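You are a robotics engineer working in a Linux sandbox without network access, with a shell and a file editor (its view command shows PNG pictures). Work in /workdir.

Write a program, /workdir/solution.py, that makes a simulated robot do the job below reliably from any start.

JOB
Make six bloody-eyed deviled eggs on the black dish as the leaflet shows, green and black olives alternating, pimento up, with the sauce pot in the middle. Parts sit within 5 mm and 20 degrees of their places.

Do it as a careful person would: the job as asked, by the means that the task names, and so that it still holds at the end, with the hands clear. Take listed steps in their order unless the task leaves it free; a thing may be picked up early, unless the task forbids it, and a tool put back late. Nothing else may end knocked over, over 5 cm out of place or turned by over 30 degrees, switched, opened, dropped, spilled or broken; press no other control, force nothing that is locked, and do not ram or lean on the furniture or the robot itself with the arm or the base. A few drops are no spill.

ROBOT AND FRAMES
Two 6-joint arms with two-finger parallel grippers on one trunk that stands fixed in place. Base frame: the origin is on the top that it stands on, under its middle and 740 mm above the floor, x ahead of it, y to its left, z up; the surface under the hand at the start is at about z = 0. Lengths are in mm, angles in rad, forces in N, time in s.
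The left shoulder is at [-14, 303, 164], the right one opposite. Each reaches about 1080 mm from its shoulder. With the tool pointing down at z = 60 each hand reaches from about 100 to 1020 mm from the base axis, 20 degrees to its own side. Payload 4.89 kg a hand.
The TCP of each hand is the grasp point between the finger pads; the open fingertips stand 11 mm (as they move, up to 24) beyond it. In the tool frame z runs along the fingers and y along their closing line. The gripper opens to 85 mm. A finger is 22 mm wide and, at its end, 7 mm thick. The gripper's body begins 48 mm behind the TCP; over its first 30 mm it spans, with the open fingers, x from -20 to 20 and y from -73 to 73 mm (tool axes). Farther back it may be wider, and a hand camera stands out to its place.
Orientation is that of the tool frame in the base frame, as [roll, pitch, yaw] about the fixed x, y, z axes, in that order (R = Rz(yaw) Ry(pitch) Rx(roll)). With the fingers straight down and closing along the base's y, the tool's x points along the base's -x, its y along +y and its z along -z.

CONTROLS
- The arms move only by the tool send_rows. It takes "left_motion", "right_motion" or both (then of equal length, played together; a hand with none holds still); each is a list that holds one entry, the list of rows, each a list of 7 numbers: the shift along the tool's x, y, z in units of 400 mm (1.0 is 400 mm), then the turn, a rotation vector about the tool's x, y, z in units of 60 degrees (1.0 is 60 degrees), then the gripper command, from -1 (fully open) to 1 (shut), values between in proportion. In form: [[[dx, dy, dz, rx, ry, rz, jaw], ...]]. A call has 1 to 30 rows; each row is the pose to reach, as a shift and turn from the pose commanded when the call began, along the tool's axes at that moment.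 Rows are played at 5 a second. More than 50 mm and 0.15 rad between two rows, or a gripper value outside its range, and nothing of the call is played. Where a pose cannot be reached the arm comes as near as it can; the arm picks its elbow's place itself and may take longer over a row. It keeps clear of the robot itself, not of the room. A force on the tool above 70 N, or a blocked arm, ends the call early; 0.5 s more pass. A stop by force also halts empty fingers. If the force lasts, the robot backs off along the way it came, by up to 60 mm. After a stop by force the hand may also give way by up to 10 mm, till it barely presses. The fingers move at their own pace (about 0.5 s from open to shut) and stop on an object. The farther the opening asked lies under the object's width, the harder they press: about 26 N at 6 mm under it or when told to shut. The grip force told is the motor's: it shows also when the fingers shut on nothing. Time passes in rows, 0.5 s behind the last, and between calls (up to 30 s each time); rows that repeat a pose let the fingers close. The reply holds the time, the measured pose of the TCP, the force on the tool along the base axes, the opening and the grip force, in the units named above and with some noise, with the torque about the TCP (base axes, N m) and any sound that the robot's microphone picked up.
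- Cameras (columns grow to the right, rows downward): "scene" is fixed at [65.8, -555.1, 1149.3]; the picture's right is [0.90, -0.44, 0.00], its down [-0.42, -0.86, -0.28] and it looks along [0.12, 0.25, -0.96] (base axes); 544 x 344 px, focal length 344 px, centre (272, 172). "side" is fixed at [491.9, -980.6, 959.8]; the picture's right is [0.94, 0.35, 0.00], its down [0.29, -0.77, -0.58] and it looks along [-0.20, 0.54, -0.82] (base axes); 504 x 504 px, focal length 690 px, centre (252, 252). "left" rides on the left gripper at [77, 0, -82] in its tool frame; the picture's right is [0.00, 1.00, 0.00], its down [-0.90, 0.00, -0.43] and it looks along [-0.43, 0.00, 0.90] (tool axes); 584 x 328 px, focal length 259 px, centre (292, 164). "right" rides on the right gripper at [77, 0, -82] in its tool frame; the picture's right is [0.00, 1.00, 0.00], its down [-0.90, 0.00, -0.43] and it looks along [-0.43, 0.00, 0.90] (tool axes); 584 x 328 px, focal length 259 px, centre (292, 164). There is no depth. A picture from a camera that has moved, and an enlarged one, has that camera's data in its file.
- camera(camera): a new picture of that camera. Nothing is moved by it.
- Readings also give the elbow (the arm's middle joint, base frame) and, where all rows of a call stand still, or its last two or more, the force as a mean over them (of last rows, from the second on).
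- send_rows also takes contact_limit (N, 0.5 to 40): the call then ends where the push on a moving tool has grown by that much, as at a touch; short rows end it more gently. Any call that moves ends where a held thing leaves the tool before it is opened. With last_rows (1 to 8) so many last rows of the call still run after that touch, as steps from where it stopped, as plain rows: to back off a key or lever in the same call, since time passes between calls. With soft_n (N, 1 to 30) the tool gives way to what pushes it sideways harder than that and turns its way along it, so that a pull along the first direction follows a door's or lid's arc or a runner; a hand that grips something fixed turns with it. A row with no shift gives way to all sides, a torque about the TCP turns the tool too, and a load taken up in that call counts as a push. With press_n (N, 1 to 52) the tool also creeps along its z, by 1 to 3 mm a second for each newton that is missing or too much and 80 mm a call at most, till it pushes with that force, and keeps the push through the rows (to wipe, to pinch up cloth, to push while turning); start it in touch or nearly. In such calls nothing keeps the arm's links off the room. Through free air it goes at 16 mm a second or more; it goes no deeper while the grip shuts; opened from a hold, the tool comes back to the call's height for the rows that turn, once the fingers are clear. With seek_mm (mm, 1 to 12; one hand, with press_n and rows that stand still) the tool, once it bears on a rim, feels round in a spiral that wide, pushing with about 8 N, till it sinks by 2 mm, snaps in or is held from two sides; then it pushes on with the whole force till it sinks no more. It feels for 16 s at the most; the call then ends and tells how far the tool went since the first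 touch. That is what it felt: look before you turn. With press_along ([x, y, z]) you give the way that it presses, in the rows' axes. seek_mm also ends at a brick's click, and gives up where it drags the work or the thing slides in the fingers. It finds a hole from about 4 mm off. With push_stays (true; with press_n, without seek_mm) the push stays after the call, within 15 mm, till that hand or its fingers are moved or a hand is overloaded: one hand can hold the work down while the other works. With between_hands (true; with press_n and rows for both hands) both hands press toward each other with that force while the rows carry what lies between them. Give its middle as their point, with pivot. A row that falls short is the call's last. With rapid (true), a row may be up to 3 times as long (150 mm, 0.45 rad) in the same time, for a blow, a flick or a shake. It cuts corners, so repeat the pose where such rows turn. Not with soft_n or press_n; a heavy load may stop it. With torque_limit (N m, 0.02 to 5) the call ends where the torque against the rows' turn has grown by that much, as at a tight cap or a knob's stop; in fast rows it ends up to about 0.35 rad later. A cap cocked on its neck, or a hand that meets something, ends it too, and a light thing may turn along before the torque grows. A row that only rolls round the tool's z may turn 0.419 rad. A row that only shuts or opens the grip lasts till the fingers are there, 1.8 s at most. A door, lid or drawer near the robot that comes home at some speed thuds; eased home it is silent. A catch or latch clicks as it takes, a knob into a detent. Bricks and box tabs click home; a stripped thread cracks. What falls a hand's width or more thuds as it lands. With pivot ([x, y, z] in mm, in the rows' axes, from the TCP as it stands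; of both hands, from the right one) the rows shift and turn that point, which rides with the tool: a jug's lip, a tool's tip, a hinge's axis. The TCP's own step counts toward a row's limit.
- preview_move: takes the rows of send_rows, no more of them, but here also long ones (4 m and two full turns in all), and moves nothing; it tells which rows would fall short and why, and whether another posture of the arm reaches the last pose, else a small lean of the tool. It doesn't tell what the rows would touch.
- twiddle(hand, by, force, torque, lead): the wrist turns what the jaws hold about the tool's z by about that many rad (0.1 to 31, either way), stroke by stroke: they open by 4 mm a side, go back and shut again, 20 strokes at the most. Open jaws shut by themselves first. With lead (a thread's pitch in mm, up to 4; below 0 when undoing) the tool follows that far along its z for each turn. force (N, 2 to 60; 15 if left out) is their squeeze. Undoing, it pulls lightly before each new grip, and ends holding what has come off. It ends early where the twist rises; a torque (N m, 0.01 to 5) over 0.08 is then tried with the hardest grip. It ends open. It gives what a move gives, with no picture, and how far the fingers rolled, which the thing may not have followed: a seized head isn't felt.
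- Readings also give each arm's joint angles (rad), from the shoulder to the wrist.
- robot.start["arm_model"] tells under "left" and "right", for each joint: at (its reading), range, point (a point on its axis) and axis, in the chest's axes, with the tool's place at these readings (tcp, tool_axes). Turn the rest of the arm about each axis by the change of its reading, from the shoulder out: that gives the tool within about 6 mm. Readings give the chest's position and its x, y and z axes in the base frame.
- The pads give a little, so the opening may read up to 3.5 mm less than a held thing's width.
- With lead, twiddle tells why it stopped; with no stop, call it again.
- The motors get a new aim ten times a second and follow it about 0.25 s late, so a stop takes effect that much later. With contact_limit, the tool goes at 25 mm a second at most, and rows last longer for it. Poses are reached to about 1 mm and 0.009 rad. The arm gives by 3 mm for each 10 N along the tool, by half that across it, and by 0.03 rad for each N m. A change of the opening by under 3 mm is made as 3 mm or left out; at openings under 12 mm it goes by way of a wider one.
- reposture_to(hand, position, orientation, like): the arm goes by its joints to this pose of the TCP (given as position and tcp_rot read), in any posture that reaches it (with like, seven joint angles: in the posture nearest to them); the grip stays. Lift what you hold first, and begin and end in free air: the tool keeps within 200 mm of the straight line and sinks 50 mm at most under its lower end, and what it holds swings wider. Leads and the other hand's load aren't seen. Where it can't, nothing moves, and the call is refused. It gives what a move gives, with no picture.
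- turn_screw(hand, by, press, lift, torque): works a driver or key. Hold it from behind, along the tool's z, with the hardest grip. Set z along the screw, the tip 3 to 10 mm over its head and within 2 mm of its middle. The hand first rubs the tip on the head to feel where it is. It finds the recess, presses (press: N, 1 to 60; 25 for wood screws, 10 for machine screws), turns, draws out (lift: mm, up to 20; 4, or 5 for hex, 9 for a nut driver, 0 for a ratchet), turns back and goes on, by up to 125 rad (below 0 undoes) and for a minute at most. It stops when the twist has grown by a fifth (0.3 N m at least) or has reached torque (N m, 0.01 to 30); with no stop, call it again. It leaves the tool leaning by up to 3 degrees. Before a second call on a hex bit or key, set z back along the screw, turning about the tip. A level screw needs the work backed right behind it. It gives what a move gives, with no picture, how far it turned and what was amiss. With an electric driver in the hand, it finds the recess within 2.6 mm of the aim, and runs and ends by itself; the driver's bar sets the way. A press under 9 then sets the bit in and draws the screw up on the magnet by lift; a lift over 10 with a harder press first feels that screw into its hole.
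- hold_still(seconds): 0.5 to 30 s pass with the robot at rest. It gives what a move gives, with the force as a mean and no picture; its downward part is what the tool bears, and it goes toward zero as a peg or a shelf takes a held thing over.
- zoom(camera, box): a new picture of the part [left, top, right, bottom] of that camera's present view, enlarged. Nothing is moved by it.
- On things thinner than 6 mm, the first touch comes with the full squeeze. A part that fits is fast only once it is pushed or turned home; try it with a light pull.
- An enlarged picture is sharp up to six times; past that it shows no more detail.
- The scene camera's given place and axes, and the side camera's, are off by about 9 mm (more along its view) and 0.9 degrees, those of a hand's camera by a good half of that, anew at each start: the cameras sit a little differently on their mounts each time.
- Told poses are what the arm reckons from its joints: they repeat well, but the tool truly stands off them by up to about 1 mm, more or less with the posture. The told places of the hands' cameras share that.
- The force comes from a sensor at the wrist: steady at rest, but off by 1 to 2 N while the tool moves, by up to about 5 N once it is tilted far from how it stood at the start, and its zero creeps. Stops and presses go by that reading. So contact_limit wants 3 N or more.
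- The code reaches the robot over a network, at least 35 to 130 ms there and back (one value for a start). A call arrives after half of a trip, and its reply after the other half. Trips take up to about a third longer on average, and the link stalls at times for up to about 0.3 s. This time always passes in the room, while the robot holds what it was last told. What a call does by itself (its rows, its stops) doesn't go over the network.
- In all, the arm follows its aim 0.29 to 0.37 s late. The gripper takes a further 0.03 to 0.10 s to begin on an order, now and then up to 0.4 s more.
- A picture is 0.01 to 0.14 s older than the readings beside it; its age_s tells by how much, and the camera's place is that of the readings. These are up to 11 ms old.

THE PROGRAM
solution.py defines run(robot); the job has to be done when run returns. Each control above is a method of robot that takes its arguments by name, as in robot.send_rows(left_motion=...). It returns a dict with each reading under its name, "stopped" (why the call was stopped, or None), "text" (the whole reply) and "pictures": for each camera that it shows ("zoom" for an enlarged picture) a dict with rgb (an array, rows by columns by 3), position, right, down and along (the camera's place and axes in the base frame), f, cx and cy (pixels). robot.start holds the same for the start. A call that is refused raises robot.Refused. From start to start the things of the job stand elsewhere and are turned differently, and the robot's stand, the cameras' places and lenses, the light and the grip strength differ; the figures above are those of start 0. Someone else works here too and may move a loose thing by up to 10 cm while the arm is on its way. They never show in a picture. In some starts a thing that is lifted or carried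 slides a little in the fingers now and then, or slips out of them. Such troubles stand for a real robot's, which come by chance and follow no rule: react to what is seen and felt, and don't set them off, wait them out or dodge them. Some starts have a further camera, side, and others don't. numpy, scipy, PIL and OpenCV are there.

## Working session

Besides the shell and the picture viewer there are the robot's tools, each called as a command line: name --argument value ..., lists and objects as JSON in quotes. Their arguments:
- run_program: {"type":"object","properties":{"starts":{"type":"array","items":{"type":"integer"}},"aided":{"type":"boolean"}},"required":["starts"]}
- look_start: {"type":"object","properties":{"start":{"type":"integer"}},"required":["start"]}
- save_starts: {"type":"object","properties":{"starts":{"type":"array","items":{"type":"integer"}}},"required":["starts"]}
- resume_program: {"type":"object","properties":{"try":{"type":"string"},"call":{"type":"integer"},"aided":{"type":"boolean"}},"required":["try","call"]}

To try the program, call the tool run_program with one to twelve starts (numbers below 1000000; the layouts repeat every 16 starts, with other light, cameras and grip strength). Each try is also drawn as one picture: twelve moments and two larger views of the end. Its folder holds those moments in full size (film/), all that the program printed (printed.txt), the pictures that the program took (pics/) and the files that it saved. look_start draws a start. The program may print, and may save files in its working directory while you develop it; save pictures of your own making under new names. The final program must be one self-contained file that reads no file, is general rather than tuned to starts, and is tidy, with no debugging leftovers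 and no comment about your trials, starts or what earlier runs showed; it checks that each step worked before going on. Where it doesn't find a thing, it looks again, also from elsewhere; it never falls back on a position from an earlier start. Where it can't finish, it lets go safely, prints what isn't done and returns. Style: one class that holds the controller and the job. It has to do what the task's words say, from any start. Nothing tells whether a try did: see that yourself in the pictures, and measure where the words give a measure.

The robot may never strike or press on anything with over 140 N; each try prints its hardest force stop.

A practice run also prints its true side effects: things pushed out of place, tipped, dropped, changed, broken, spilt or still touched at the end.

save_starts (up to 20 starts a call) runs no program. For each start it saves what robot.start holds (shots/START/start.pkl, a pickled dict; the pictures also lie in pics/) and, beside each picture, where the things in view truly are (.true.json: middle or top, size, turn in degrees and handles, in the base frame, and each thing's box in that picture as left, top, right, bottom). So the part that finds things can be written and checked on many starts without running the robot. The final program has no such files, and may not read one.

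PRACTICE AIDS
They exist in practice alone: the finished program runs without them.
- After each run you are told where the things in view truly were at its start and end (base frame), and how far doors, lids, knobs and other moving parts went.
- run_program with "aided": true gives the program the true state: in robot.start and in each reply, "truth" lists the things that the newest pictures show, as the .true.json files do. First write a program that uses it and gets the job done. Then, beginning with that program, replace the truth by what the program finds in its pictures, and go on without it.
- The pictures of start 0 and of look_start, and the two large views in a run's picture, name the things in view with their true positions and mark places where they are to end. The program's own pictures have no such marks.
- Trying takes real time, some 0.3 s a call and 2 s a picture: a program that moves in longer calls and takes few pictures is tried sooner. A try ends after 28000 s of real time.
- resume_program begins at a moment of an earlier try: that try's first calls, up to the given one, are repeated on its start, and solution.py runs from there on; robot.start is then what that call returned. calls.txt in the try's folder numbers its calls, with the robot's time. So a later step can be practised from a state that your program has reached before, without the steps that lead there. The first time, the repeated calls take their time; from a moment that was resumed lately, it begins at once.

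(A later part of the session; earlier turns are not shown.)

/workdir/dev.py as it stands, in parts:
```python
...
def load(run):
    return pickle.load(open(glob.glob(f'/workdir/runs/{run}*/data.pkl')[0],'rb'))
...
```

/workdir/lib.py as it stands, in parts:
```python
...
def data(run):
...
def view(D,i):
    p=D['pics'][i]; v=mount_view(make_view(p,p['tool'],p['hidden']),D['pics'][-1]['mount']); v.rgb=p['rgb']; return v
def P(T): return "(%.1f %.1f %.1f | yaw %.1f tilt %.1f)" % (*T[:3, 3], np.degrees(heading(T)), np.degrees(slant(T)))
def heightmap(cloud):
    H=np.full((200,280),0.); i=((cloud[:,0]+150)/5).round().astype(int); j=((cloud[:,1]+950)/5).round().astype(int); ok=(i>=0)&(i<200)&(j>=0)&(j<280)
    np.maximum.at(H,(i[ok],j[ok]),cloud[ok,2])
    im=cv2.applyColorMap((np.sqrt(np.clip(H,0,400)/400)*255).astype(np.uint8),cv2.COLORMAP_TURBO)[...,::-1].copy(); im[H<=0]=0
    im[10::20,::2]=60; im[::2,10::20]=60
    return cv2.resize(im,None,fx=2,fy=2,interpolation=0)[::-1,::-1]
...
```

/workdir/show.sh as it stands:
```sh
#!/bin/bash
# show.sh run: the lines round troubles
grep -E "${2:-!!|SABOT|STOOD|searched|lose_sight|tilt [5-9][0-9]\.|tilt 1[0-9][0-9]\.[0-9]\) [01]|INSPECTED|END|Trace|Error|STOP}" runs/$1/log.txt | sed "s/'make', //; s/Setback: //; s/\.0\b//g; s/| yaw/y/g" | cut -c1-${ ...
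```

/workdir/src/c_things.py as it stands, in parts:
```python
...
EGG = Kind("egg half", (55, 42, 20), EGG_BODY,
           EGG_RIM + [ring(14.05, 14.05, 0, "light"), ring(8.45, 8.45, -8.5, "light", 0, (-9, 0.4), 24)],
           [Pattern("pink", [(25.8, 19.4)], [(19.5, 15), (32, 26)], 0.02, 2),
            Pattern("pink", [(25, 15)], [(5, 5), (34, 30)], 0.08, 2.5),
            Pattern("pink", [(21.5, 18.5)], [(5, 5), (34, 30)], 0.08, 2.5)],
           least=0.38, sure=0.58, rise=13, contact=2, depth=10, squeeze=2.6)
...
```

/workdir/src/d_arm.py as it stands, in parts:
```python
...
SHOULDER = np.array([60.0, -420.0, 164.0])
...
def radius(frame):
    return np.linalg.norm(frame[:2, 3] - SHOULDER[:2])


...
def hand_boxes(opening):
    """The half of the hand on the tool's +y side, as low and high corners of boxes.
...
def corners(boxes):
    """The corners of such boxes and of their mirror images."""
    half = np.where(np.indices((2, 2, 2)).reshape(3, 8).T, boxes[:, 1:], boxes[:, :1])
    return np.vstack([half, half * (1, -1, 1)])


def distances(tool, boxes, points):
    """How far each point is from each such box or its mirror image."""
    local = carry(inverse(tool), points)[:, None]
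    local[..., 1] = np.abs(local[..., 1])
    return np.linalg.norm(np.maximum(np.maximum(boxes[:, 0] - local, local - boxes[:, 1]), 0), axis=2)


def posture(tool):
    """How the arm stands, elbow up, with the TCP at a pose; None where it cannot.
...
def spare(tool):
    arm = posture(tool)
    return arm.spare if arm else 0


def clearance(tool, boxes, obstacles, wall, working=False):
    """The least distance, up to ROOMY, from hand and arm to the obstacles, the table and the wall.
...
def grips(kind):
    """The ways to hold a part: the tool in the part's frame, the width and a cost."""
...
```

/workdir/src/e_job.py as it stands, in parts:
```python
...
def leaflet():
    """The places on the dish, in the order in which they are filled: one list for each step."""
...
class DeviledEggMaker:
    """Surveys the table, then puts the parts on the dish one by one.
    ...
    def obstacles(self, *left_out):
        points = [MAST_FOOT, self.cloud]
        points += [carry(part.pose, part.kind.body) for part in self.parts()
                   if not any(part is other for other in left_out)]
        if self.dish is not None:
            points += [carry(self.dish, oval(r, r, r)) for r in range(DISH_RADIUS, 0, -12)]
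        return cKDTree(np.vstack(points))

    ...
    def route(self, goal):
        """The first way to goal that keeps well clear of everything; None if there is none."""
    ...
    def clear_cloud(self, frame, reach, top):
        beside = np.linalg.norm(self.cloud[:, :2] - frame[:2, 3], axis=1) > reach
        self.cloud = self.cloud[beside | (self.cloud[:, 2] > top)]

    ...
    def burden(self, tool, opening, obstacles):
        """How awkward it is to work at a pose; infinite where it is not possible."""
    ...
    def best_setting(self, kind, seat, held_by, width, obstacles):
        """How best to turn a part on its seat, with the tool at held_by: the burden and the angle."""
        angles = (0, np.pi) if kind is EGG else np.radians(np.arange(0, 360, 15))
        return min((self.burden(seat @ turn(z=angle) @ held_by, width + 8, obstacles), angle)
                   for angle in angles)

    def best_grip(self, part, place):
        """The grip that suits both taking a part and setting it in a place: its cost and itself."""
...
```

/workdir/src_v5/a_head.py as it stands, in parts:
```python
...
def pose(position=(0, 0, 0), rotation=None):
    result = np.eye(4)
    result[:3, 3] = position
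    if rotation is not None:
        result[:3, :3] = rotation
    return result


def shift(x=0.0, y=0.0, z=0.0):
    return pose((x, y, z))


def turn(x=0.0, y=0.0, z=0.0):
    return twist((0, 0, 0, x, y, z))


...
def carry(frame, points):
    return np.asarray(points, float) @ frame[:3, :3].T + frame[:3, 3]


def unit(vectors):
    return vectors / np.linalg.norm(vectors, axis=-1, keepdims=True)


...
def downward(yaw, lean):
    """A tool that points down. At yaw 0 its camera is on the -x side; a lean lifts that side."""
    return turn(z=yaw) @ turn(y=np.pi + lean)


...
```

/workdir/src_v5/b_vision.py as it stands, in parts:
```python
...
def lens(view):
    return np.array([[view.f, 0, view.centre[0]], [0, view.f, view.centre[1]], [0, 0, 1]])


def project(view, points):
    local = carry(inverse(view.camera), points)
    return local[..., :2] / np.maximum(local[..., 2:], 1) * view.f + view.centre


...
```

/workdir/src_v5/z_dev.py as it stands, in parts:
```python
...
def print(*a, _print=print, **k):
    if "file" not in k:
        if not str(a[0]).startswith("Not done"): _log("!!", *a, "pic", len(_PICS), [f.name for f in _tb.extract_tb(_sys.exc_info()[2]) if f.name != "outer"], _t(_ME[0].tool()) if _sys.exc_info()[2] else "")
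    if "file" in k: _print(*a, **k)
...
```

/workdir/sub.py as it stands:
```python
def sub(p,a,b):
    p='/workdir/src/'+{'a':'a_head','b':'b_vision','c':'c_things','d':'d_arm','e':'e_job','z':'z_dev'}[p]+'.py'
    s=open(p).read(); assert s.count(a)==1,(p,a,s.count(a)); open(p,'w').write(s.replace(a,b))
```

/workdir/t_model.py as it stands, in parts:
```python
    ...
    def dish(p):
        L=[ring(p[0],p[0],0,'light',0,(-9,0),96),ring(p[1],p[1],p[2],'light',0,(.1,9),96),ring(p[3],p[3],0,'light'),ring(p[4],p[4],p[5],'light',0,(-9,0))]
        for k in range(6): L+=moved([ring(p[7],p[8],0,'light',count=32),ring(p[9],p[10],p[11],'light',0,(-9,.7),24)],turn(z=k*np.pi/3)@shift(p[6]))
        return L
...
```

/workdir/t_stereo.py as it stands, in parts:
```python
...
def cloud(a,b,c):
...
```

```bash
cd /workdir; cat > t_g1.py <<'E'
from lib import *
import collections
D=data('039_start513'); job=DeviledEggMaker.__new__(DeviledEggMaker); job.cloud=D['cloud']; job.wall=691.4; job.failed_poses=[]; job.held=None
job.steps=leaflet(); job.places=[p for st in job.steps for p in st]; job.dish=D['dish']
E=job.steps[0]; last=max(E,key=lambda p:radius(job.dish@p.frame))
for p in E:
    if p is not last: p.part=SimpleNamespace(kind=EGG,pose=job.dish@p.frame)
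part=SimpleNamespace(kind=EGG,pose=shift(606.5,139.9,19)@turn(z=np.radians(142))); job.loose=[part]
print(job.best_grip(part,last)[0], P(job.dish@last.frame))
here=job.obstacles(part); none=cKDTree(np.array([[0,0,-500.]]))
rows=[]
for g in grips(EGG):
    T=part.pose@g.tool; a=posture(T); up=spare(shift(z=50)@T)
    if a and up:
        rows.append((g.cost,np.degrees(g.family[0]),np.degrees(g.family[2]),g.family[1],clearance(T,hand_boxes(g.width+11),here,job.wall,True),clearance(T,hand_boxes(g.width+11),none,job.wall,True),job.best_setting(EGG,job.dish@last.frame,g.tool,g.width,here)[0]))
rows.sort(); print(len(rows)); print(np.array(rows)[:25]); print(np.array(sorted(rows,key=lambda r:-r[4]))[:10])
c=job.cloud; n=c[np.linalg.norm(c[:,:2]-(606,140),axis=1)<250]
im=heightmap(c); 
v=view(D,88); v2=view(D,86)
from PIL import Image
a=np.zeros((700,1150,3),np.uint8); a[:im.shape[0],:im.shape[1]]=im; a[:328,566:]=v.rgb; a[340:668,566:]=v2.rgb
Image.fromarray(a).save('view/a.png')
E
python t_g1.py; grep -h -A1 "examine egg half  (606" runs/0[23]*/log.txt | grep grip | cut -c1-90 | sort -k1 | head -12
```

```text
6.459747676207783 (423.7 -86.7 27.3 | yaw 24.8 tilt 0.0)
415
[[  0.     0.     0.     0.   -20.6  -20.6    0.13]
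 [  0.     0.   180.     0.   -15.22  18.58   0.13]
 [  0.3    0.    90.     0.   -16.67  -6.12   0.14]
 [  0.3    0.   270.     0.   -16.67   9.45   0.14]
 [  0.31  -9.     0.     0.   -35.4  -35.4    0.15]
 [  0.31   9.     0.     0.   -11.26 -11.26   0.05]
 [  0.31  -9.   180.     0.    -1.37  24.84   0.15]
 [  0.31   9.   180.     0.   -29.09  -1.27   0.05]
 [  0.61  -9.    90.     0.   -28.67 -17.46   0.15]
 [  0.61   9.    90.     0.   -19.9    0.95   0.13]
 [  0.61  -9.   270.     0.   -19.9   14.12   0.15]
 [  0.61   9.   270.     0.   -28.67  -0.29   0.13]
 [  0.63 -18.     0.     0.   -49.54 -47.85   0.19]
 [  0.63  18.     0.     0.     0.     0.2    0.13]
 [  0.63 -18.   180.     0.     0.    25.     0.19]
 [  0.63  18.   180.     0.   -49.54 -31.87   0.13]
 [  0.91 -26.     0.     0.   -59.07 -59.07   0.38]
 [  0.91  26.     0.     0.     0.    13.05   0.15]
 [  0.91 -26.   180.     0.     0.    25.     0.38]
 [  0.91  26.   180.     0.   -59.07 -59.07   0.15]
 [  0.93 -18.    90.     0.   -27.82 -27.82   0.16]
 [  0.93  18.    90.     0.   -24.22   9.69   0.12]
 [  0.93 -18.   270.     0.   -24.22  19.18   0.16]
 [  0.93  18.   270.     0.   -27.82 -27.82   0.12]
 [  1.15 -33.     0.     0.   -81.87 -81.87   0.66]]
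[[  3.18  40.   345.     0.     4.66  25.     2.09]
 [  4.44 -33.   165.     3.     0.97  19.48   0.62]
 [  2.94 -33.   165.     0.     0.97  16.48   1.3 ]
 [  3.18 -40.   165.     0.     0.2    0.2     inf]
 [  0.63  18.     0.     0.     0.     0.2    0.13]
 [  0.63 -18.   180.     0.     0.    25.     0.19]
 [  0.91  26.     0.     0.     0.    13.05   0.15]
 [  0.91 -26.   180.     0.     0.    25.     0.38]
 [  1.15  33.     0.     0.     0.    25.     0.09]
 [  1.15 -33.   180.     0.     0.    16.6    0.66]]
[324.3]   grip (604.2 143.7 34.0 | yaw -54 tilt 33) w 43.0 cost 2.94 -33.0 0
[334.5]   grip (604.2 143.4 36.6 | yaw -54 tilt 26) w 43.0 cost 4.20 -26.0 3
[351.5]   grip (603.5 143.6 33.7 | yaw 125 tilt 33) w 43.0 cost 2.94 33.0 0
```

View /workdir/view/a.png

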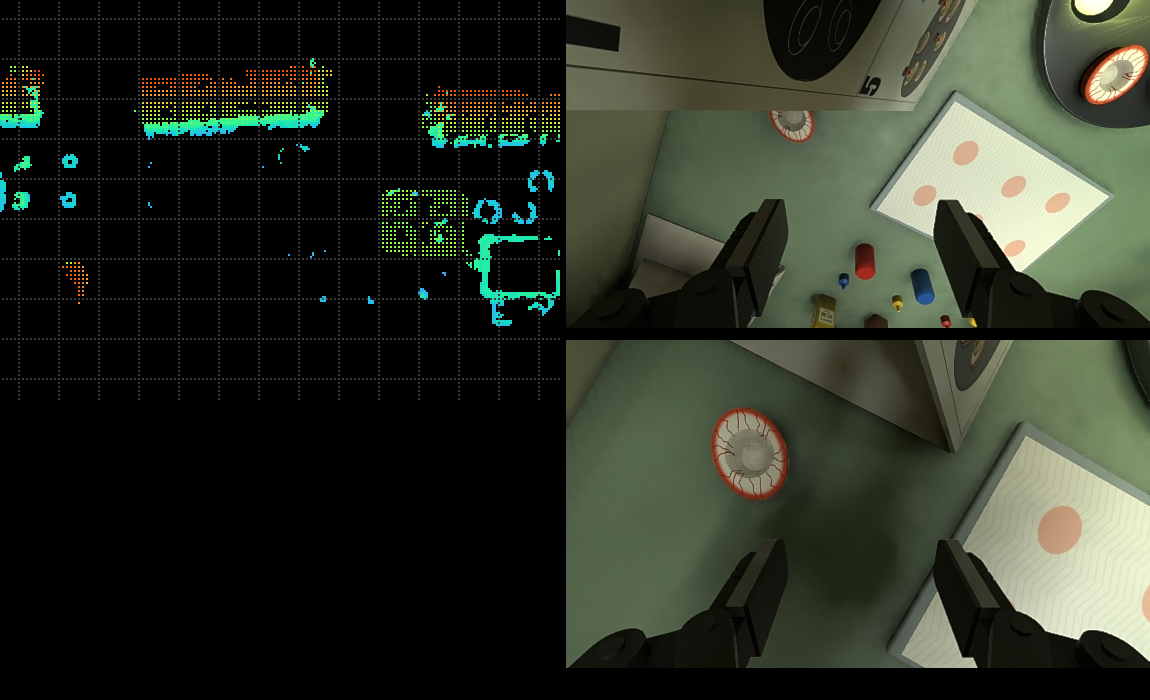

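```bash
cd /workdir; cat t_wall.py | head -30; cat > t_g2.py <<'E'
exec(open('t_g1.py').read().split("here=job")[0])
here=job.obstacles(part)
c=job.cloud; m=(c[:,0]>480)&(c[:,1]>-30)&(c[:,1]<120)
for z0 in range(0,320,40):
    k=m&(c[:,2]>=z0)&(c[:,2]<z0+40)
    if k.any(): print(z0,'x',c[k,0].min(),c[k,0].max(),'ymax',np.sort(c[k,1])[::-1][[0,5,15]])
def parts_(T,op):
    a=posture(T); B=hand_boxes(op); hand=carry(T,corners(B)).reshape(-1,3)
    near=here.data[here.query_ball_point(T[:3,3],260)]; near=near[near[:,2]>hand[:,2].min()-.5]
    d=distances(T,B,near).min(axis=0)
    dl=here.query(a.spine)[0].reshape(4,8).min(axis=1)-55
    return np.r_[d,dl,job.wall-hand[:,0].max(),job.wall-a.spine[:,0].max()-55,a.spare,carry(T,corners(B[3:6]))[...,2].min()-11]
np.set_printoptions(precision=0)
R=[]
for g in grips(EGG):
    T=part.pose@g.tool
    if g.family[1]==0 and posture(T) and spare(shift(z=50)@T):
        p=parts_(T,g.width+11); R.append((np.sort(p)[0],np.degrees(g.family[0]),np.degrees(g.family[2]),np.degrees(np.arctan2(-T[0,1],T[1,1])),p,job.best_setting(EGG,job.dish@last.frame,g.tool,g.width,here)[0]))
print('min lean ang yaw | 6 boxes | 4 links | wall hand, links | self, floor')
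for r in sorted(R,key=lambda r:-r[0])[:32]: print('%5.1f %4.0f %4.0f %5.0f'%r[:4],r[4],'%.1f'%r[5])
v=view(D,86); 
for px in ((0,150),(84,2)):
    ray=v.camera[:3,:3]@np.linalg.inv(lens(v))@np.r_[px,1]; print(v.camera[:3,3]-ray*v.camera[2,3]/ray[2])
E
python t_g2.py
```

```text
from t_model import *
from PIL import Image
ims=[]
for s in (1,2,4,7):
    D=load('007_start%d'%s); d=D['pics']; vs=[V(p,s) for k,p in d.items() if k[0]=='s']
    st=[];rg=[]
    for v in vs:
        im,seen,P=plan_view(v,'rgb',(-150,-850),(900,400),0,3); im=im.astype(np.float32); im[~seen]=np.nan; st.append(im)
    import warnings; warnings.simplefilter('ignore')
    m=np.nan_to_num(np.nanmedian(st,0)).astype(np.uint8)
    for x in range(0,900,100): m[int((x+150)/3),::6]=(255,0,255)
    ims.append(m[::-1,::-1])
mosaic(ims,'view/a.png',4,scale=1.08)
6.459747676207783 (423.7 -86.7 27.3 | yaw 24.8 tilt 0.0)
0 x 500.0 660.0 ymax [110.  90.  90.]
40 x 510.0 660.0 ymax [110.  90.  90.]
80 x 540.0 660.0 ymax [100.  90.  90.]
120 x 560.0 660.0 ymax [90. 90. 90.]
160 x 590.0 660.0 ymax [90. 90. 80.]
200 x 610.0 660.0 ymax [90. 90. 70.]
240 x 630.0 660.0 ymax [90. 80. 30.]
min lean ang yaw | 6 boxes | 4 links | wall hand, links | self, floor
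  4.7   40  345   127 [ 13.   5.   5.  22.  34.   5.  76.  83.  13.  22.  35.  87. 137.  43.] 2.1
  1.0  -33  165   -53 [ 13.   4.   1.  14.  25.  42.  82.  94.   8.  15.  30.  78. 145.  16.] 1.3
  0.2  -40  165   -53 [ 13.   5.   5.  22.  34.  28.  76.  83.  13.  22.  35.  87. 137.   0.] inf
  0.0   18    0   142 [ 12.   4.   0.   0.   1.   0.  37.  74.   7.  14.   0.  69. 161.  60.] 0.1
  0.0   26    0   142 [ 12.   4.   0.   0.   9.   0.  57. 100.  20.  26.  13.  87. 154.  55.] 0.2
  0.0   33    0   142 [ 12.   4.   0.   0.  17.   2.  72. 119.  23.  30.  26. 103. 148.  49.] 0.1
  0.0   40    0   142 [ 12.   4.   0.   6.  23.   9.  86. 121.  27.  34.  39. 118. 140.  43.] inf
  0.0   26   15   157 [  8.   0.   0.   0.   4.   1.  47.  93.  30.  35.  10. 101. 157.  55.] 0.1
  0.0   33   15   157 [  8.   0.   0.   0.   9.   5.  60. 112.  33.  40.  25. 120. 152.  49.] 0.1
  0.0   40   15   157 [  7.   0.   0.   0.  14.  13.  71. 123.  36.  43.  40. 138. 145.  43.] 0.1
  0.0   26   30   172 [ 12.   5.   0.   0.   0.  15.  36.  83.  30.  35.  12. 107. 162.  55.] 0.2
  0.0   33   30   172 [ 10.   5.   0.   0.   2.  16.  46. 101.  35.  41.  28. 127. 157.  49.] 0.2
  0.0   40   30   172 [  9.   5.   0.   0.   5.  17.  53.  98.  41.  46.  44. 146. 151.  43.] 0.3
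  0.0   26   45  -173 [ 11.   3.   0.   0.   0.  21.  23.  70.  30.  36.  12. 107. 167.  54.] 0.6
  0.0   33   45  -173 [ 10.   2.   0.   0.   0.  20.  29.  86.  33.  40.  28. 127. 163.  48.] 0.6
  0.0   40   45  -173 [ 10.   2.   0.   0.   0.  18.  34.  86.  37.  43.  44. 146. 159.  42.] 0.5
  0.0   26   60  -158 [  9.   0.   0.   0.   0.  18.   7.  57.  27.  31.   9. 101. 171.  53.] 0.9
  0.0   33   60  -158 [  8.   0.   0.   0.   0.  12.  13.  71.  29.  34.  24. 120. 170.  48.] 1.0
  0.0   40   60  -158 [  5.   0.   0.   0.   0.   9.  17.  80.  33.  39.  39. 138. 167.  42.] 0.6
  0.0  -18  165   -53 [ 13.   4.   0.   0.   7.  67.  43.  75.   3.  10.  19.  54. 159.  50.] 0.5
  0.0  -26  165   -53 [ 13.   4.   0.   8.  18.  55.  64. 101.   5.  11.  25.  67. 152.  32.] 0.8
  0.0  -18  180   -38 [ 12.   4.   0.   0.   1.  55.  37.  74.   7.  14.  32.  69. 161.  50.] 0.2
  0.0  -26  180   -38 [ 12.   4.   0.   0.   9.  57.  57. 100.  20.  26.  39.  87. 154.  33.] 0.4
  0.0  -33  180   -38 [ 12.   4.   0.   0.  17.  43.  72. 119.  23.  30.  46. 103. 148.  17.] 0.7
  0.0  -40  180   -38 [ 12.   4.   0.   6.  23.  27.  86. 121.  27.  34.  50. 118. 140.   0.] inf
  0.0   -9  195   -23 [ 11.   5.   0.   0.   0.  36.  12.  38.   2.   6.  37.  53. 169.  65.] 0.3
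  0.0  -18  195   -23 [  9.   2.   0.   0.   0.  43.  29.  69.  13.  20.  48.  79. 163.  50.] 0.5
  0.0  -26  195   -23 [  8.   0.   0.   0.   4.  51.  47.  93.  30.  35.  53. 101. 157.  32.] 0.8
  0.0  -33  195   -23 [  8.   0.   0.   0.   9.  47.  60. 112.  33.  40.  57. 120. 152.  16.] 1.2
  0.0  -40  195   -23 [  7.   0.   0.   0.  14.  33.  71. 123.  36.  43.  58. 138. 145.   0.] inf
  0.0   -9  210    -8 [ 13.   5.   0.   0.   0.  25.   6.  33.   4.   9.  46.  57. 170.  64.] 0.2
  0.0  -18  210    -8 [ 13.   5.   0.   0.   0.  31.  20.  61.  21.  25.  59.  83. 166.  50.] 0.4
[704. 221.   0.]
[706. 112.   0.]
```

```bash
cd /workdir; cat > t_g3.py <<'E'
exec(open('t_g1.py').read().split("here=job")[0])
c=job.cloud; m=(c[:,0]>500)&(c[:,1]>75)&(c[:,1]<170)
tops={}
for x,y,z in c[m]: tops[x,y]=max(tops.get((x,y),0),z)
xs=sorted({k[0] for k in tops}); ys=sorted({k[1] for k in tops})
print('    ',' '.join('%4.0f'%x for x in xs))
for y in ys[::-1]: print('%4.0f'%y,' '.join('%4.0f'%tops[x,y] if (x,y) in tops else '   .' for x in xs))
from PIL import Image
ims=[]
for i in (86,87,88,89):
    v=view(D,i); im=np.clip(v.rgb*1.8,0,255).astype(np.uint8)
    for (x,y),z in tops.items():
        if y>=90: cv2.circle(im,tuple(np.round(project(v,[x,y,z])).astype(int)),1,(0,255,255) if y>=100 else (255,0,255),-1)
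    ims.append(im)
Image.fromarray(np.vstack([np.hstack(ims[:2]),np.hstack(ims[2:])])).save('view/a.png')
v=view(D,86)
for px in ((389,111),(162,0)):
    ray=v.camera[:3,:3]@np.linalg.inv(lens(v))@np.r_[px,1]; print(v.camera[:3,3]-ray*v.camera[2,3]/ray[2])
E
python t_g3.py
```

```text
6.459747676207783 (423.7 -86.7 27.3 | yaw 24.8 tilt 0.0)
      510  515  520  525  530  535  540  550  560  570  580  590  600  610  620  630  640  650
 110    .    .    .    .    .    .    .    .    .   80    .    .    .    .    .    .    .    .
 100    .    .    .    .    .    .    .    .    .   99    .    .    .    .    .    .    .    .
  90    .    .    .    .    .    .   67   87   94  123  140  157  180  199  212  240  257  263
  85    .    .   31   36   49   59    .    .    .    .    .    .    .    .    .    .    .    .
  80   29   32   48   55   71   59   82  105  130  142  156  172  192  208  233  240  258  264
[501.4  71.5   0. ]
[663.88  84.88   0.  ]
```

View /workdir/view/a.png

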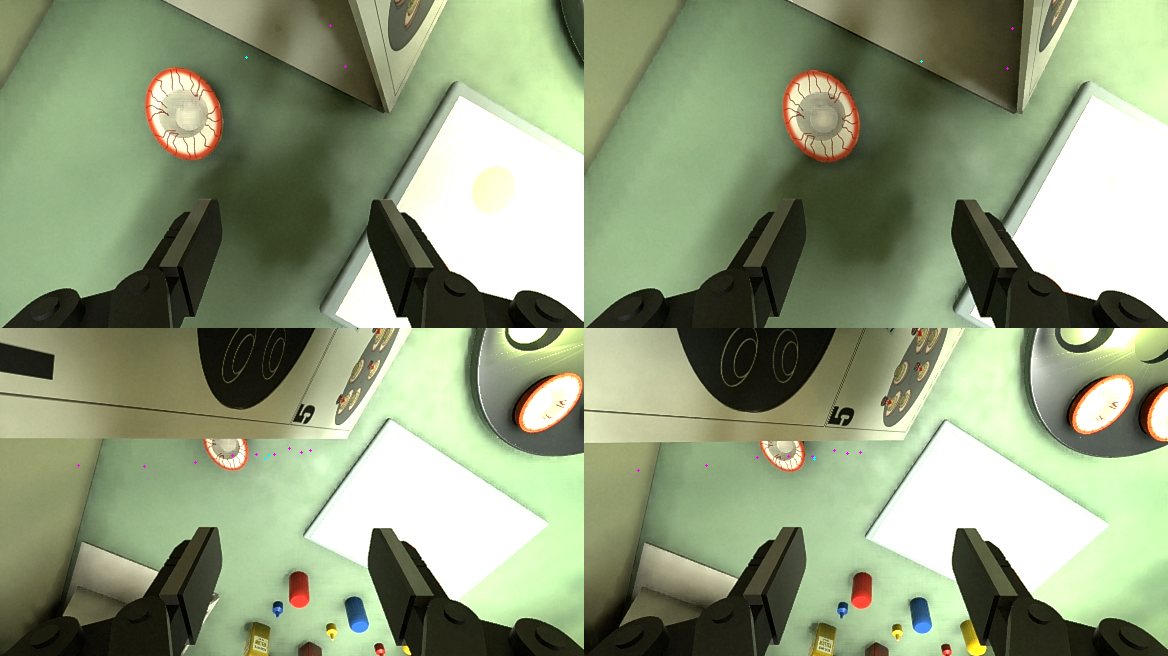

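```bash
cd /workdir; cat > t_g4.py <<'E'
from lib import *
import os,json,collections
runs={}
for f in sorted(glob.glob('runs/0[23]*/data.pkl')):
    r=f.split('/')[1]
    if int(r[:3])>=26: runs[int(r.split('start')[1])%16]=f
rng=np.random.default_rng(int(sys.argv[1]))
def push(job,frame,by):
    away=job.cloud[:,:2]-frame[:2,3]; job.cloud=job.cloud.copy()
    job.cloud[:,:2]+=by*unit(away)*(np.linalg.norm(away,axis=1,keepdims=True)<200)
C=collections.Counter()
for s in sorted(runs):
    if s%2!=int(sys.argv[1])%2: continue
    D=pickle.load(open(runs[s],'rb')); tree=cKDTree(D['cloud'][:,:2]); bad=[]
    n=0
    while n<60:
        p=np.r_[rng.uniform(0,620),rng.uniform(-300,200)]
        if tree.query(p)[0]<48 or np.linalg.norm(p-D['dish'][:2,3])<150 or np.linalg.norm(p)<105 or np.linalg.norm(p-SHOULDER[:2])<150: continue
        n+=1
        job=DeviledEggMaker.__new__(DeviledEggMaker); job.cloud=D['cloud']; job.wall=max(650,p[0]+85); job.failed_poses=[]; job.held=None
        job.steps=leaflet(); job.places=[q for st in job.steps for q in st]; job.dish=D['dish']
        E=job.steps[0]; last=max(E,key=lambda q:radius(job.dish@q.frame))
        for q in E:
            if q is not last: q.part=SimpleNamespace(kind=EGG,pose=job.dish@q.frame)
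        part=SimpleNamespace(kind=EGG,pose=shift(*p,20)@turn(z=rng.uniform(0,6.28))); job.loose=[part]
        res='none'
        for name,reach,top,give in (('ok',0,0,0),('c1',60,30,0),('c2',45,100,0),('p5',0,0,5),('p10',0,0,5),('p15',0,0,5)):
            job.clear_cloud(part.pose,reach,top)
            if give: push(job,part.pose,give)
            if job.best_grip(part,last)[1]: res=name; break
            if name=='c2':
                here=job.obstacles(part); alone=any(job.burden(part.pose@g.tool,g.width+11,here)<np.inf for g in grips(EGG))
        if res[0] in 'pn': res+='+alone'*alone; bad.append((res,p.round().tolist()))
        C[res]+=1
    print(s,bad,flush=True)
print(C)
E
(timeout 550 python t_g4.py 0 > /tmp/g0.txt &  timeout 550 python t_g4.py 1 > /tmp/g1.txt; wait); cat /tmp/g0.txt /tmp/g1.txt
```

```text
0 []
2 []
4 []
6 []
8 []
10 []
12 []
14 []
Counter({'ok': 480})
1 []
3 [('p15', [616.0, 178.0])]
5 []
7 []
9 []
11 []
13 []
15 []
Counter({'ok': 479, 'p15': 1})
```

```bash
cd /workdir; cat > ed7.py <<'E'
from sub import sub
sub('e','''        """The best grip; failing that, one that feels its way through the doubtful points near the part."""
        for reach, top in ((0, 0), (60, 30), (45, 100)):
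            self.clear_cloud(part.pose, reach, top)
            _, grip = self.best_grip(part, place)
''','''        """The best grip; failing that, one that feels its way through the doubtful points near the part.

        At last the obstacles are taken to stand a little farther off than they look.
        """
        for reach, top, farther in ((0, 0, 0), (60, 30, 0), (45, 100, 0), (0, 0, 5), (0, 0, 10), (0, 0, 15)):
            self.clear_cloud(part.pose, reach, top)
            cloud = self.cloud
            self.cloud = cloud + farther * unit((cloud - part.pose[:3, 3]) * (1, 1, 0))
            _, grip = self.best_grip(part, place)
            self.cloud = cloud
''')
E
PYTHONPATH=. python ed7.py; cat > t_g5.py <<'E'
exec(open('t_g1.py').read().split("print(job.best")[0])
cloud=job.cloud; real=cloud[~((cloud[:,0]>500)&(cloud[:,1]>86)&(cloud[:,1]<120))]
for yaw in (140,142,144):
  part.pose=shift(606.5,139.9,19)@turn(z=np.radians(yaw))
  for far in (0,5,10,15):
    job.cloud=cloud+far*unit((cloud-part.pose[:3,3])*(1,1,0)); c,g=job.best_grip(part,last)
    if g:
        job.cloud=real; T=part.pose@g.tool; r=clearance(T,hand_boxes(g.width+11),job.obstacles(part),705,True)
        job.cloud=cloud; job.opening=g.width+11; S=shift(525,87,202)@downward(np.radians(120),0); job.tool=lambda: S
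        print(yaw,far,'%.1f'%c,np.degrees(g.family[0]),np.degrees(g.family[2]),'room without the false points %.1f'%r,'route',bool(job.route(shift(z=45)@T)))
    else: print(yaw,far,None)
E
python t_g5.py; for s in 516 517 515 514 512; do echo == $s; ./show.sh 039_start$s '!!|FALLEN|left the tool' 120 | sed 's/stopped in row.*measured one//' | grep -v "_pick2', 'lose_hold"; done
```

```text
140 0 6.3 40.0 345.0 room without the false points 11.6 route True
140 5 5.9 40.0 345.0 room without the false points 11.6 route True
140 10 4.8 33.0 345.0 room without the false points 4.2 route True
140 15 3.2 33.0 0.0 room without the false points 6.9 route True
142 0 6.5 40.0 345.0 room without the false points 13.3 route True
142 5 6.2 40.0 345.0 room without the false points 13.3 route True
142 10 5.5 40.0 330.0 room without the false points 1.4 route True
142 15 4.7 33.0 345.0 room without the false points 6.9 route True
144 0 6.6 40.0 345.0 room without the false points 14.3 route True
144 5 5.9 40.0 330.0 room without the false points 2.3 route True
144 10 5.3 40.0 330.0 room without the false points 2.3 route True
144 15 4.7 -18.0 165.0 room without the false points 4.0 route True
== 516
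[253.8]   stopped: stopped in row 3 (right hand): the held thing left the tool; the commanded pose is now the measured o
[459]   FALLEN grip, closing line off by 55
[491.3] !! the yolk had fallen over pic 116 ['fill'] (298.9 -77.7 106.9 y 72 tilt 29)
[570.1]   FALLEN grip, closing line off by 54
[616.5] !! the yolk had fallen over pic 138 ['fill'] (402.2 -89.1 112.1 y -0 tilt 11)
[664.1]   FALLEN grip, closing line off by 0
[685.2] !! the yolk had fallen over pic 151 ['fill'] (416.4 -185.2 112.4 y 36 tilt 11)
[724.2]   FALLEN grip, closing line off by 0
[753.9] !! the yolk had fallen over pic 164 ['fill'] (407.4 -180.2 109.2 y -180 tilt 38)
[838.7]   FALLEN grip, closing line off by 58
[854.5]   stopped: stopped in row 3 (right hand): the held thing left the tool; the commanded pose is now the measured o
[883] !! the olive had fallen over pic 186 ['fill'] (76.9 -668.4 105.5 y 0 tilt 27)
[890.8]   FALLEN grip, closing line off by 0
[918.8] !! the olive had fallen over pic 191 ['fill'] (101.9 -610.3 101.1 y 162 tilt 33)
== 517
[422.9]   stopped: stopped in row 3 (right hand): the held thing left the tool; the commanded pose is now the measured o
[561.3]   FALLEN grip, closing line off by 0
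[596.1] !! the yolk had fallen over pic 140 ['fill'] (326.1 146.5 111.8 y 18 tilt 43)
[603.6]   FALLEN grip, closing line off by 0
[632.9] !! the yolk had fallen over pic 145 ['fill'] (394.3 73.2 104.1 y 72 tilt 43)
[711.1]   FALLEN grip, closing line off by 29
[746.1] !! the olive had fallen over pic 167 ['fill'] (129.3 -18.6 99.3 y -144 tilt 33)
== 515
[ 80.9] !! too little is seen to calibrate the camera pic 27 ['take_stock', 'calibrate'] (222.2 -426.7 156.5 y -3 tilt 4
[487.1]   FALLEN grip, closing line off by 40
[509.6] !! the yolk had fallen over pic 141 ['fill'] (306.3 -12.7 109.6 y -0 tilt 43)
[612.3]   FALLEN grip, closing line off by 0
[624.7]   stopped: stopped in row 3 (right hand): the held thing left the tool; the commanded pose is now the measured o
[650] !! the yolk had fallen over pic 171 ['fill'] (204.7 -395.3 108.1 y -144 tilt 32)
[677.4]   stopped: stopped in row 3 (right hand): the held thing left the tool; the commanded pose is now the measured o
[703.2]   FALLEN grip, closing line off by 0
[725.4] !! the yolk had fallen over pic 184 ['fill'] (403.9 126.9 104.4 y 90 tilt 43)
[794.8]   FALLEN grip, closing line off by 52
[826.5]   lose_hold (301.4 -333.4 79.2 y 10 tilt 33) stopped in row 5 (right hand): the held thing left the tool; the co
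[826.5] !! the olive slipped out pic 206 ['fill', '_pick2', 'pick', 'rise', 'play', 'lose_hold'] (301.4 -333.4 79.2 y 10
[843.2]   FALLEN grip, closing line off by 59
[880.8] !! the olive was not between the fingers pic 215 ['fill', '_pick2', 'pick', 'squeeze', 'lose_sight'] (292.4 -345
[898.9]   FALLEN grip, closing line off by 51
[927.7]   stopped: stopped in row 3 (right hand): the held thing left the tool; the commanded pose is now the measured o
[955.4] !! the olive had fallen over pic 224 ['fill'] (413.9 118.7 109.4 y -162 tilt 19)
[986.3]   stopped: stopped in row 3 (right hand): the held thing left the tool; the commanded pose is now the measured o
[1037.7]   FALLEN grip, closing line off by 0
[1059.1] !! the olive had fallen over pic 245 ['fill'] (390.5 104.3 105.8 y 36 tilt 33)
== 514
[319.6]   FALLEN grip, closing line off by 0
[391.9]   FALLEN grip, closing line off by 23
[418.8] !! the yolk had fallen over pic 100 ['fill'] (57.1 -121.9 104.9 y 90 tilt 7)
[501.8]   FALLEN grip, closing line off by 30
[514.6]   stopped: stopped in row 3 (right hand): the held thing left the tool; the commanded pose is now the measured o
[535.6] !! the yolk had fallen over pic 122 ['fill'] (381.6 5.3 110.3 y 18 tilt 33)
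[609.8]   FALLEN grip, closing line off by 28
[633.8] !! the yolk had fallen over pic 144 ['fill'] (222.6 43.5 110.2 y 72 tilt 29)
[810.6]   FALLEN grip, closing line off by 58
[839] !! the olive had fallen over pic 190 ['fill'] (320 82.5 106.7 y 72 tilt 25)
[905.7]   FALLEN grip, closing line off by 0
[935.5] !! the olive had fallen over pic 211 ['fill'] (379.5 12.4 106.9 y 18 tilt 33)
== 512
[349.2]   stopped: stopped in row 3 (right hand): the held thing left the tool; the commanded pose is now the measured o
[411.2] !! the yolk cannot be gripped yet pic 107 ['fill', 'plan_grip'] (311.9 -559.4 86.3 y 11 tilt 11)
[461.5]   FALLEN grip, closing line off by 73
[468.6] !! the fingers met something at the yolk pic 125 ['fill', '_pick2', 'pick', 'fail_at'] (259.5 -515.8 52.7 y -19 
[477.6]   FALLEN grip, closing line off by 42
[484.6] !! the fingers met something at the yolk pic 130 ['fill', '_pick2', 'pick', 'fail_at'] (254.7 -511.6 49 y -64 ti
[493.5]   FALLEN grip, closing line off by 14
[521.1] !! the yolk had fallen over pic 135 ['fill'] (320.3 -125.5 110.5 y 90 tilt 33)
[593]   FALLEN grip, closing line off by 0
[603.7]   stopped: stopped in row 3 (right hand): the held thing left the tool; the commanded pose is now the measured o
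[620.6] !! the yolk had fallen over pic 157 ['fill'] (288.2 -538 106.7 y -144 tilt 32)
[629.1]   FALLEN grip, closing line off by 14
[662.9] !! the yolk had fallen over pic 162 ['fill'] (103.3 -253 101.2 y -54 tilt 32)
[763.9]   FALLEN grip, closing line off by 0
[789.5] !! the yolk had fallen over pic 191 ['fill'] (219.2 -133.3 110.3 y 0 tilt 31)
[806.8]   stopped: stopped in row 3 (right hand): the held thing left the tool; the commanded pose is now the measured o
[861.8]   FALLEN grip, closing line off by 80
[883.2]   stopped: stopped in row 3 (right hand): the held thing left the tool; the commanded pose is now the measured o
[901.2] !! the olive had fallen over pic 213 ['fill'] (232.2 -133.9 105.7 y -0 tilt 1)
[908.3]   FALLEN grip, closing line off by 0
[932.9] !! the olive had fallen over pic 218 ['fill'] (109 -248.7 95.6 y 90 tilt 43)
```

```bash
cd /workdir; cat > ed8.py <<'E'
from sub import sub
sub('e','''            cloud = self.cloud
            self.cloud = cloud + farther * unit((cloud - part.pose[:3, 3]) * (1, 1, 0))
''','''            cloud, away = self.cloud, (self.cloud - part.pose[:3, 3]) * (1, 1, 0)
            self.cloud = cloud + farther * unit(away) * (np.linalg.norm(away, axis=1)[:, None] < 160)
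''')
E
PYTHONPATH=. python ed8.py; head -32 runs/039_start515/log.txt | cut -c1-150; grep -l "too little\|calibration is unsure\|tray is not" runs/0[23]*/log.txt runs/0[23]*/printed.txt; cat > t_g6.py <<'E'
from lib import *
D=data('039_start515')
print([(i,p['by'][-1],round(p['time'])) for i,p in enumerate(D['pics'][:62])])
from PIL import Image
ims=[cv2.resize(D['pics'][i]['rgb'],(390,219)) for i in (0,2,4,8,10,12,14,16,18,20,22,23,24,25,26,27)]
Image.fromarray(np.vstack([np.hstack(ims[k:k+4]) for k in range(0,16,4)])).save('view/a.png')
E
python t_g6.py
```

```text
[ 80.9] !! Setback: too little is seen to calibrate the camera pic 27 ['make', 'take_stock', 'calibrate'] (222.2 -426.7 156.5 | yaw -3 tilt 40)
[174.8] mount 39 [-3.59  0.8   6.1   0.08 -0.26 -0.93] miss 0.21
[174.8] mount 42 [-3.82  0.93  6.22  0.11 -0.25 -0.93] miss 0.22
[186.4] dish (298.1 -158.9 14.3 | yaw -30 tilt 0.0) 0.94 [([297.0, -159.0, 8.0], -90.0)]
[186.4]    loose egg half  (301.7 -10.4 28.7 | yaw -8 tilt 0.0)   TRUE err [ 0.7 -0.4 -0.3] yaw -4.0 tilt 0 dyed 
[186.4]    loose egg half  (402.3 113.2 27.4 | yaw 171 tilt 0.0)   TRUE err [ 0.3 -0.8 -1.6] yaw -27.0 tilt 0 dyed 
[186.4]    loose egg half  (107.4 -89.9 19.1 | yaw 16 tilt 0.0)   TRUE ?
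[186.4]    loose egg half  (11.1 -106.0 19.1 | yaw -36 tilt 0.0)   TRUE err [ 1.1 -1.  -0.9] yaw 170.0 tilt 0 dyed 
[186.4]    loose egg half  (315.8 140.3 27.7 | yaw 61 tilt 0.0)   TRUE err [ 0.8 -0.7 -1.3] yaw -106.0 tilt 0 dyed 
[186.4]    loose egg half  (94.3 -205.7 19.4 | yaw 131 tilt 0.0)   TRUE err [ 1.3 -0.7 -0.6] yaw 154.0 tilt 0 dyed 
[186.4]    loose yolk  (252.4 -397.8 25.6 | yaw -0 tilt 0.0)   TRUE err [ 1.4 -0.8 -0.4] yaw -85.0 tilt 0 yolk 
[186.4]    loose yolk  (246.5 -336.0 25.8 | yaw -0 tilt 0.0)   TRUE err [ 0.5  0.  -0.2] yaw -85.0 tilt 0 yolk 
[186.4]    loose yolk  (258.2 -459.7 25.2 | yaw -0 tilt 0.0)   TRUE ?
[186.4]    loose yolk  (194.7 -403.2 25.5 | yaw -0 tilt 0.0)   TRUE err [ 0.7 -0.2 -0.5] yaw -85.0 tilt 0 yolk 
[186.4]    loose yolk  (188.8 -341.5 25.7 | yaw -0 tilt 0.0)   TRUE err [ 0.8 -0.5 -0.3] yaw -85.0 tilt 0 yolk 
[186.4]    loose yolk  (200.3 -465.2 24.4 | yaw 0 tilt 0.0)   TRUE err [ 0.3 -0.2 -1.6] yaw -85.0 tilt 0 yolk 
[186.4]    loose olive green (345.8 -388.8 17.3 | yaw 0 tilt 0.0)   TRUE err [ 0.8  0.2 -0.7] yaw -85.0 tilt 0 green
[186.4]    loose olive green (351.1 -444.6 17.3 | yaw 0 tilt 0.0)   TRUE err [ 1.1 -0.6 -0.7] yaw -85.0 tilt 0 green
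[186.4]    loose olive green (294.8 -337.4 17.5 | yaw -0 tilt 0.0)   TRUE err [ 0.8 -0.4 -0.5] yaw -85.0 tilt 0 green
[186.4]    loose olive black (300.1 -393.2 17.3 | yaw 0 tilt 0.0)   TRUE err [ 1.1 -0.2 -0.7] yaw -85.0 tilt 0 black
[186.4]    loose olive black (340.6 -333.1 17.3 | yaw -0 tilt 0.0)   TRUE ?
[186.4]    loose olive black (305.3 -448.8 17.7 | yaw 0 tilt 0.0)   TRUE err [ 1.3  0.2 -0.3] yaw -85.0 tilt 0 black
[186.4]    loose sauce pot  (461.7 -445.2 31.6 | yaw 0 tilt 0.0) 
[186.4] cloud 18378 wall 650 cpu 52
[211.2] examine egg half  (316.0 141.1 27.7 | yaw 74 tilt 0.0) 0.91   TRUE err [ 1.   0.1 -1.3] yaw -106.0 tilt 0 dyed  pic 67
[211.2]   grip (316.0 141.1 39.5 | yaw 74 tilt 0) w 42.0 cost 0.00 0.0 0
[219.9]   squeeze 39.4 41.2 4.7 last fit 0.92
[225.0]   hold 1.01 [-0.2  -0.85 -0.12  1.12 -0.37  0.  ]   TRUE err [ 1.7 -0.3 -0.9] yaw -150.0 tilt 1 dyed  pic 69
[225.0]   seat (239.3 -193.2 27.4 | yaw -150 tilt 0.0) ['1.01', '0.87'] dish (298.1 -159.1 14.4 | yaw -30 tilt 0.0)
[230.4]   lower short 0.3  (238.6 -193.0 39.0 | yaw 30 tilt 1) 41.2 4.4
[233.6]   DONE 0.89 (0.4 0.1 0.9 | yaw 179 tilt 0.4)   TRUE err [ 1.  -0.4  0.2] yaw -151.0 tilt 0 dyed  pic 71
[241.5] examine egg half  (402.9 113.1 27.9 | yaw 153 tilt 0.0) 0.97   TRUE err [ 0.9 -0.9 -1.1] yaw -27.0 tilt 0 dyed  pic 75
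runs/039_start515/log.txt
[(0, 'survey', 11), (1, 'survey', 13), (2, 'survey', 16), (3, 'survey', 17), (4, 'survey', 20), (5, 'survey', 21), (6, 'survey', 24), (7, 'survey', 25), (8, 'survey', 28), (9, 'survey', 30), (10, 'survey', 32), (11, 'survey', 34), (12, 'survey', 36), (13, 'survey', 38), (14, 'survey', 42), (15, 'survey', 43), (16, 'survey', 46), (17, 'survey', 47), (18, 'survey', 50), (19, 'survey', 51), (20, 'survey', 54), (21, 'survey', 55), (22, 'survey', 58), (23, 'survey', 59), (24, 'survey', 62), (25, 'survey', 64), (26, 'calibrate', 81), (27, 'survey', 91), (28, 'survey', 93), (29, 'survey', 96), (30, 'survey', 97), (31, 'survey', 100), (32, 'survey', 102), (33, 'survey', 104), (34, 'survey', 106), (35, 'survey', 108), (36, 'survey', 110), (37, 'survey', 113), (38, 'survey', 114), (39, 'survey', 117), (40, 'survey', 118), (41, 'survey', 122), (42, 'survey', 124), (43, 'survey', 126), (44, 'survey', 128), (45, 'survey', 130), (46, 'survey', 132), (47, 'survey', 135), (48, 'survey', 136), (49, 'survey', 138), (50, 'survey', 140), (51, 'calibrate', 153), (52, 'calibrate', 156), (53, 'calibrate', 159), (54, 'calibrate', 164), (55, 'calibrate', 167), (56, 'calibrate', 168), (57, 'calibrate', 171), (58, 'calibrate', 175), (59, 'find_dish', 182), (60, 'find_dish', 183), (61, 'find_dish', 185)]
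```

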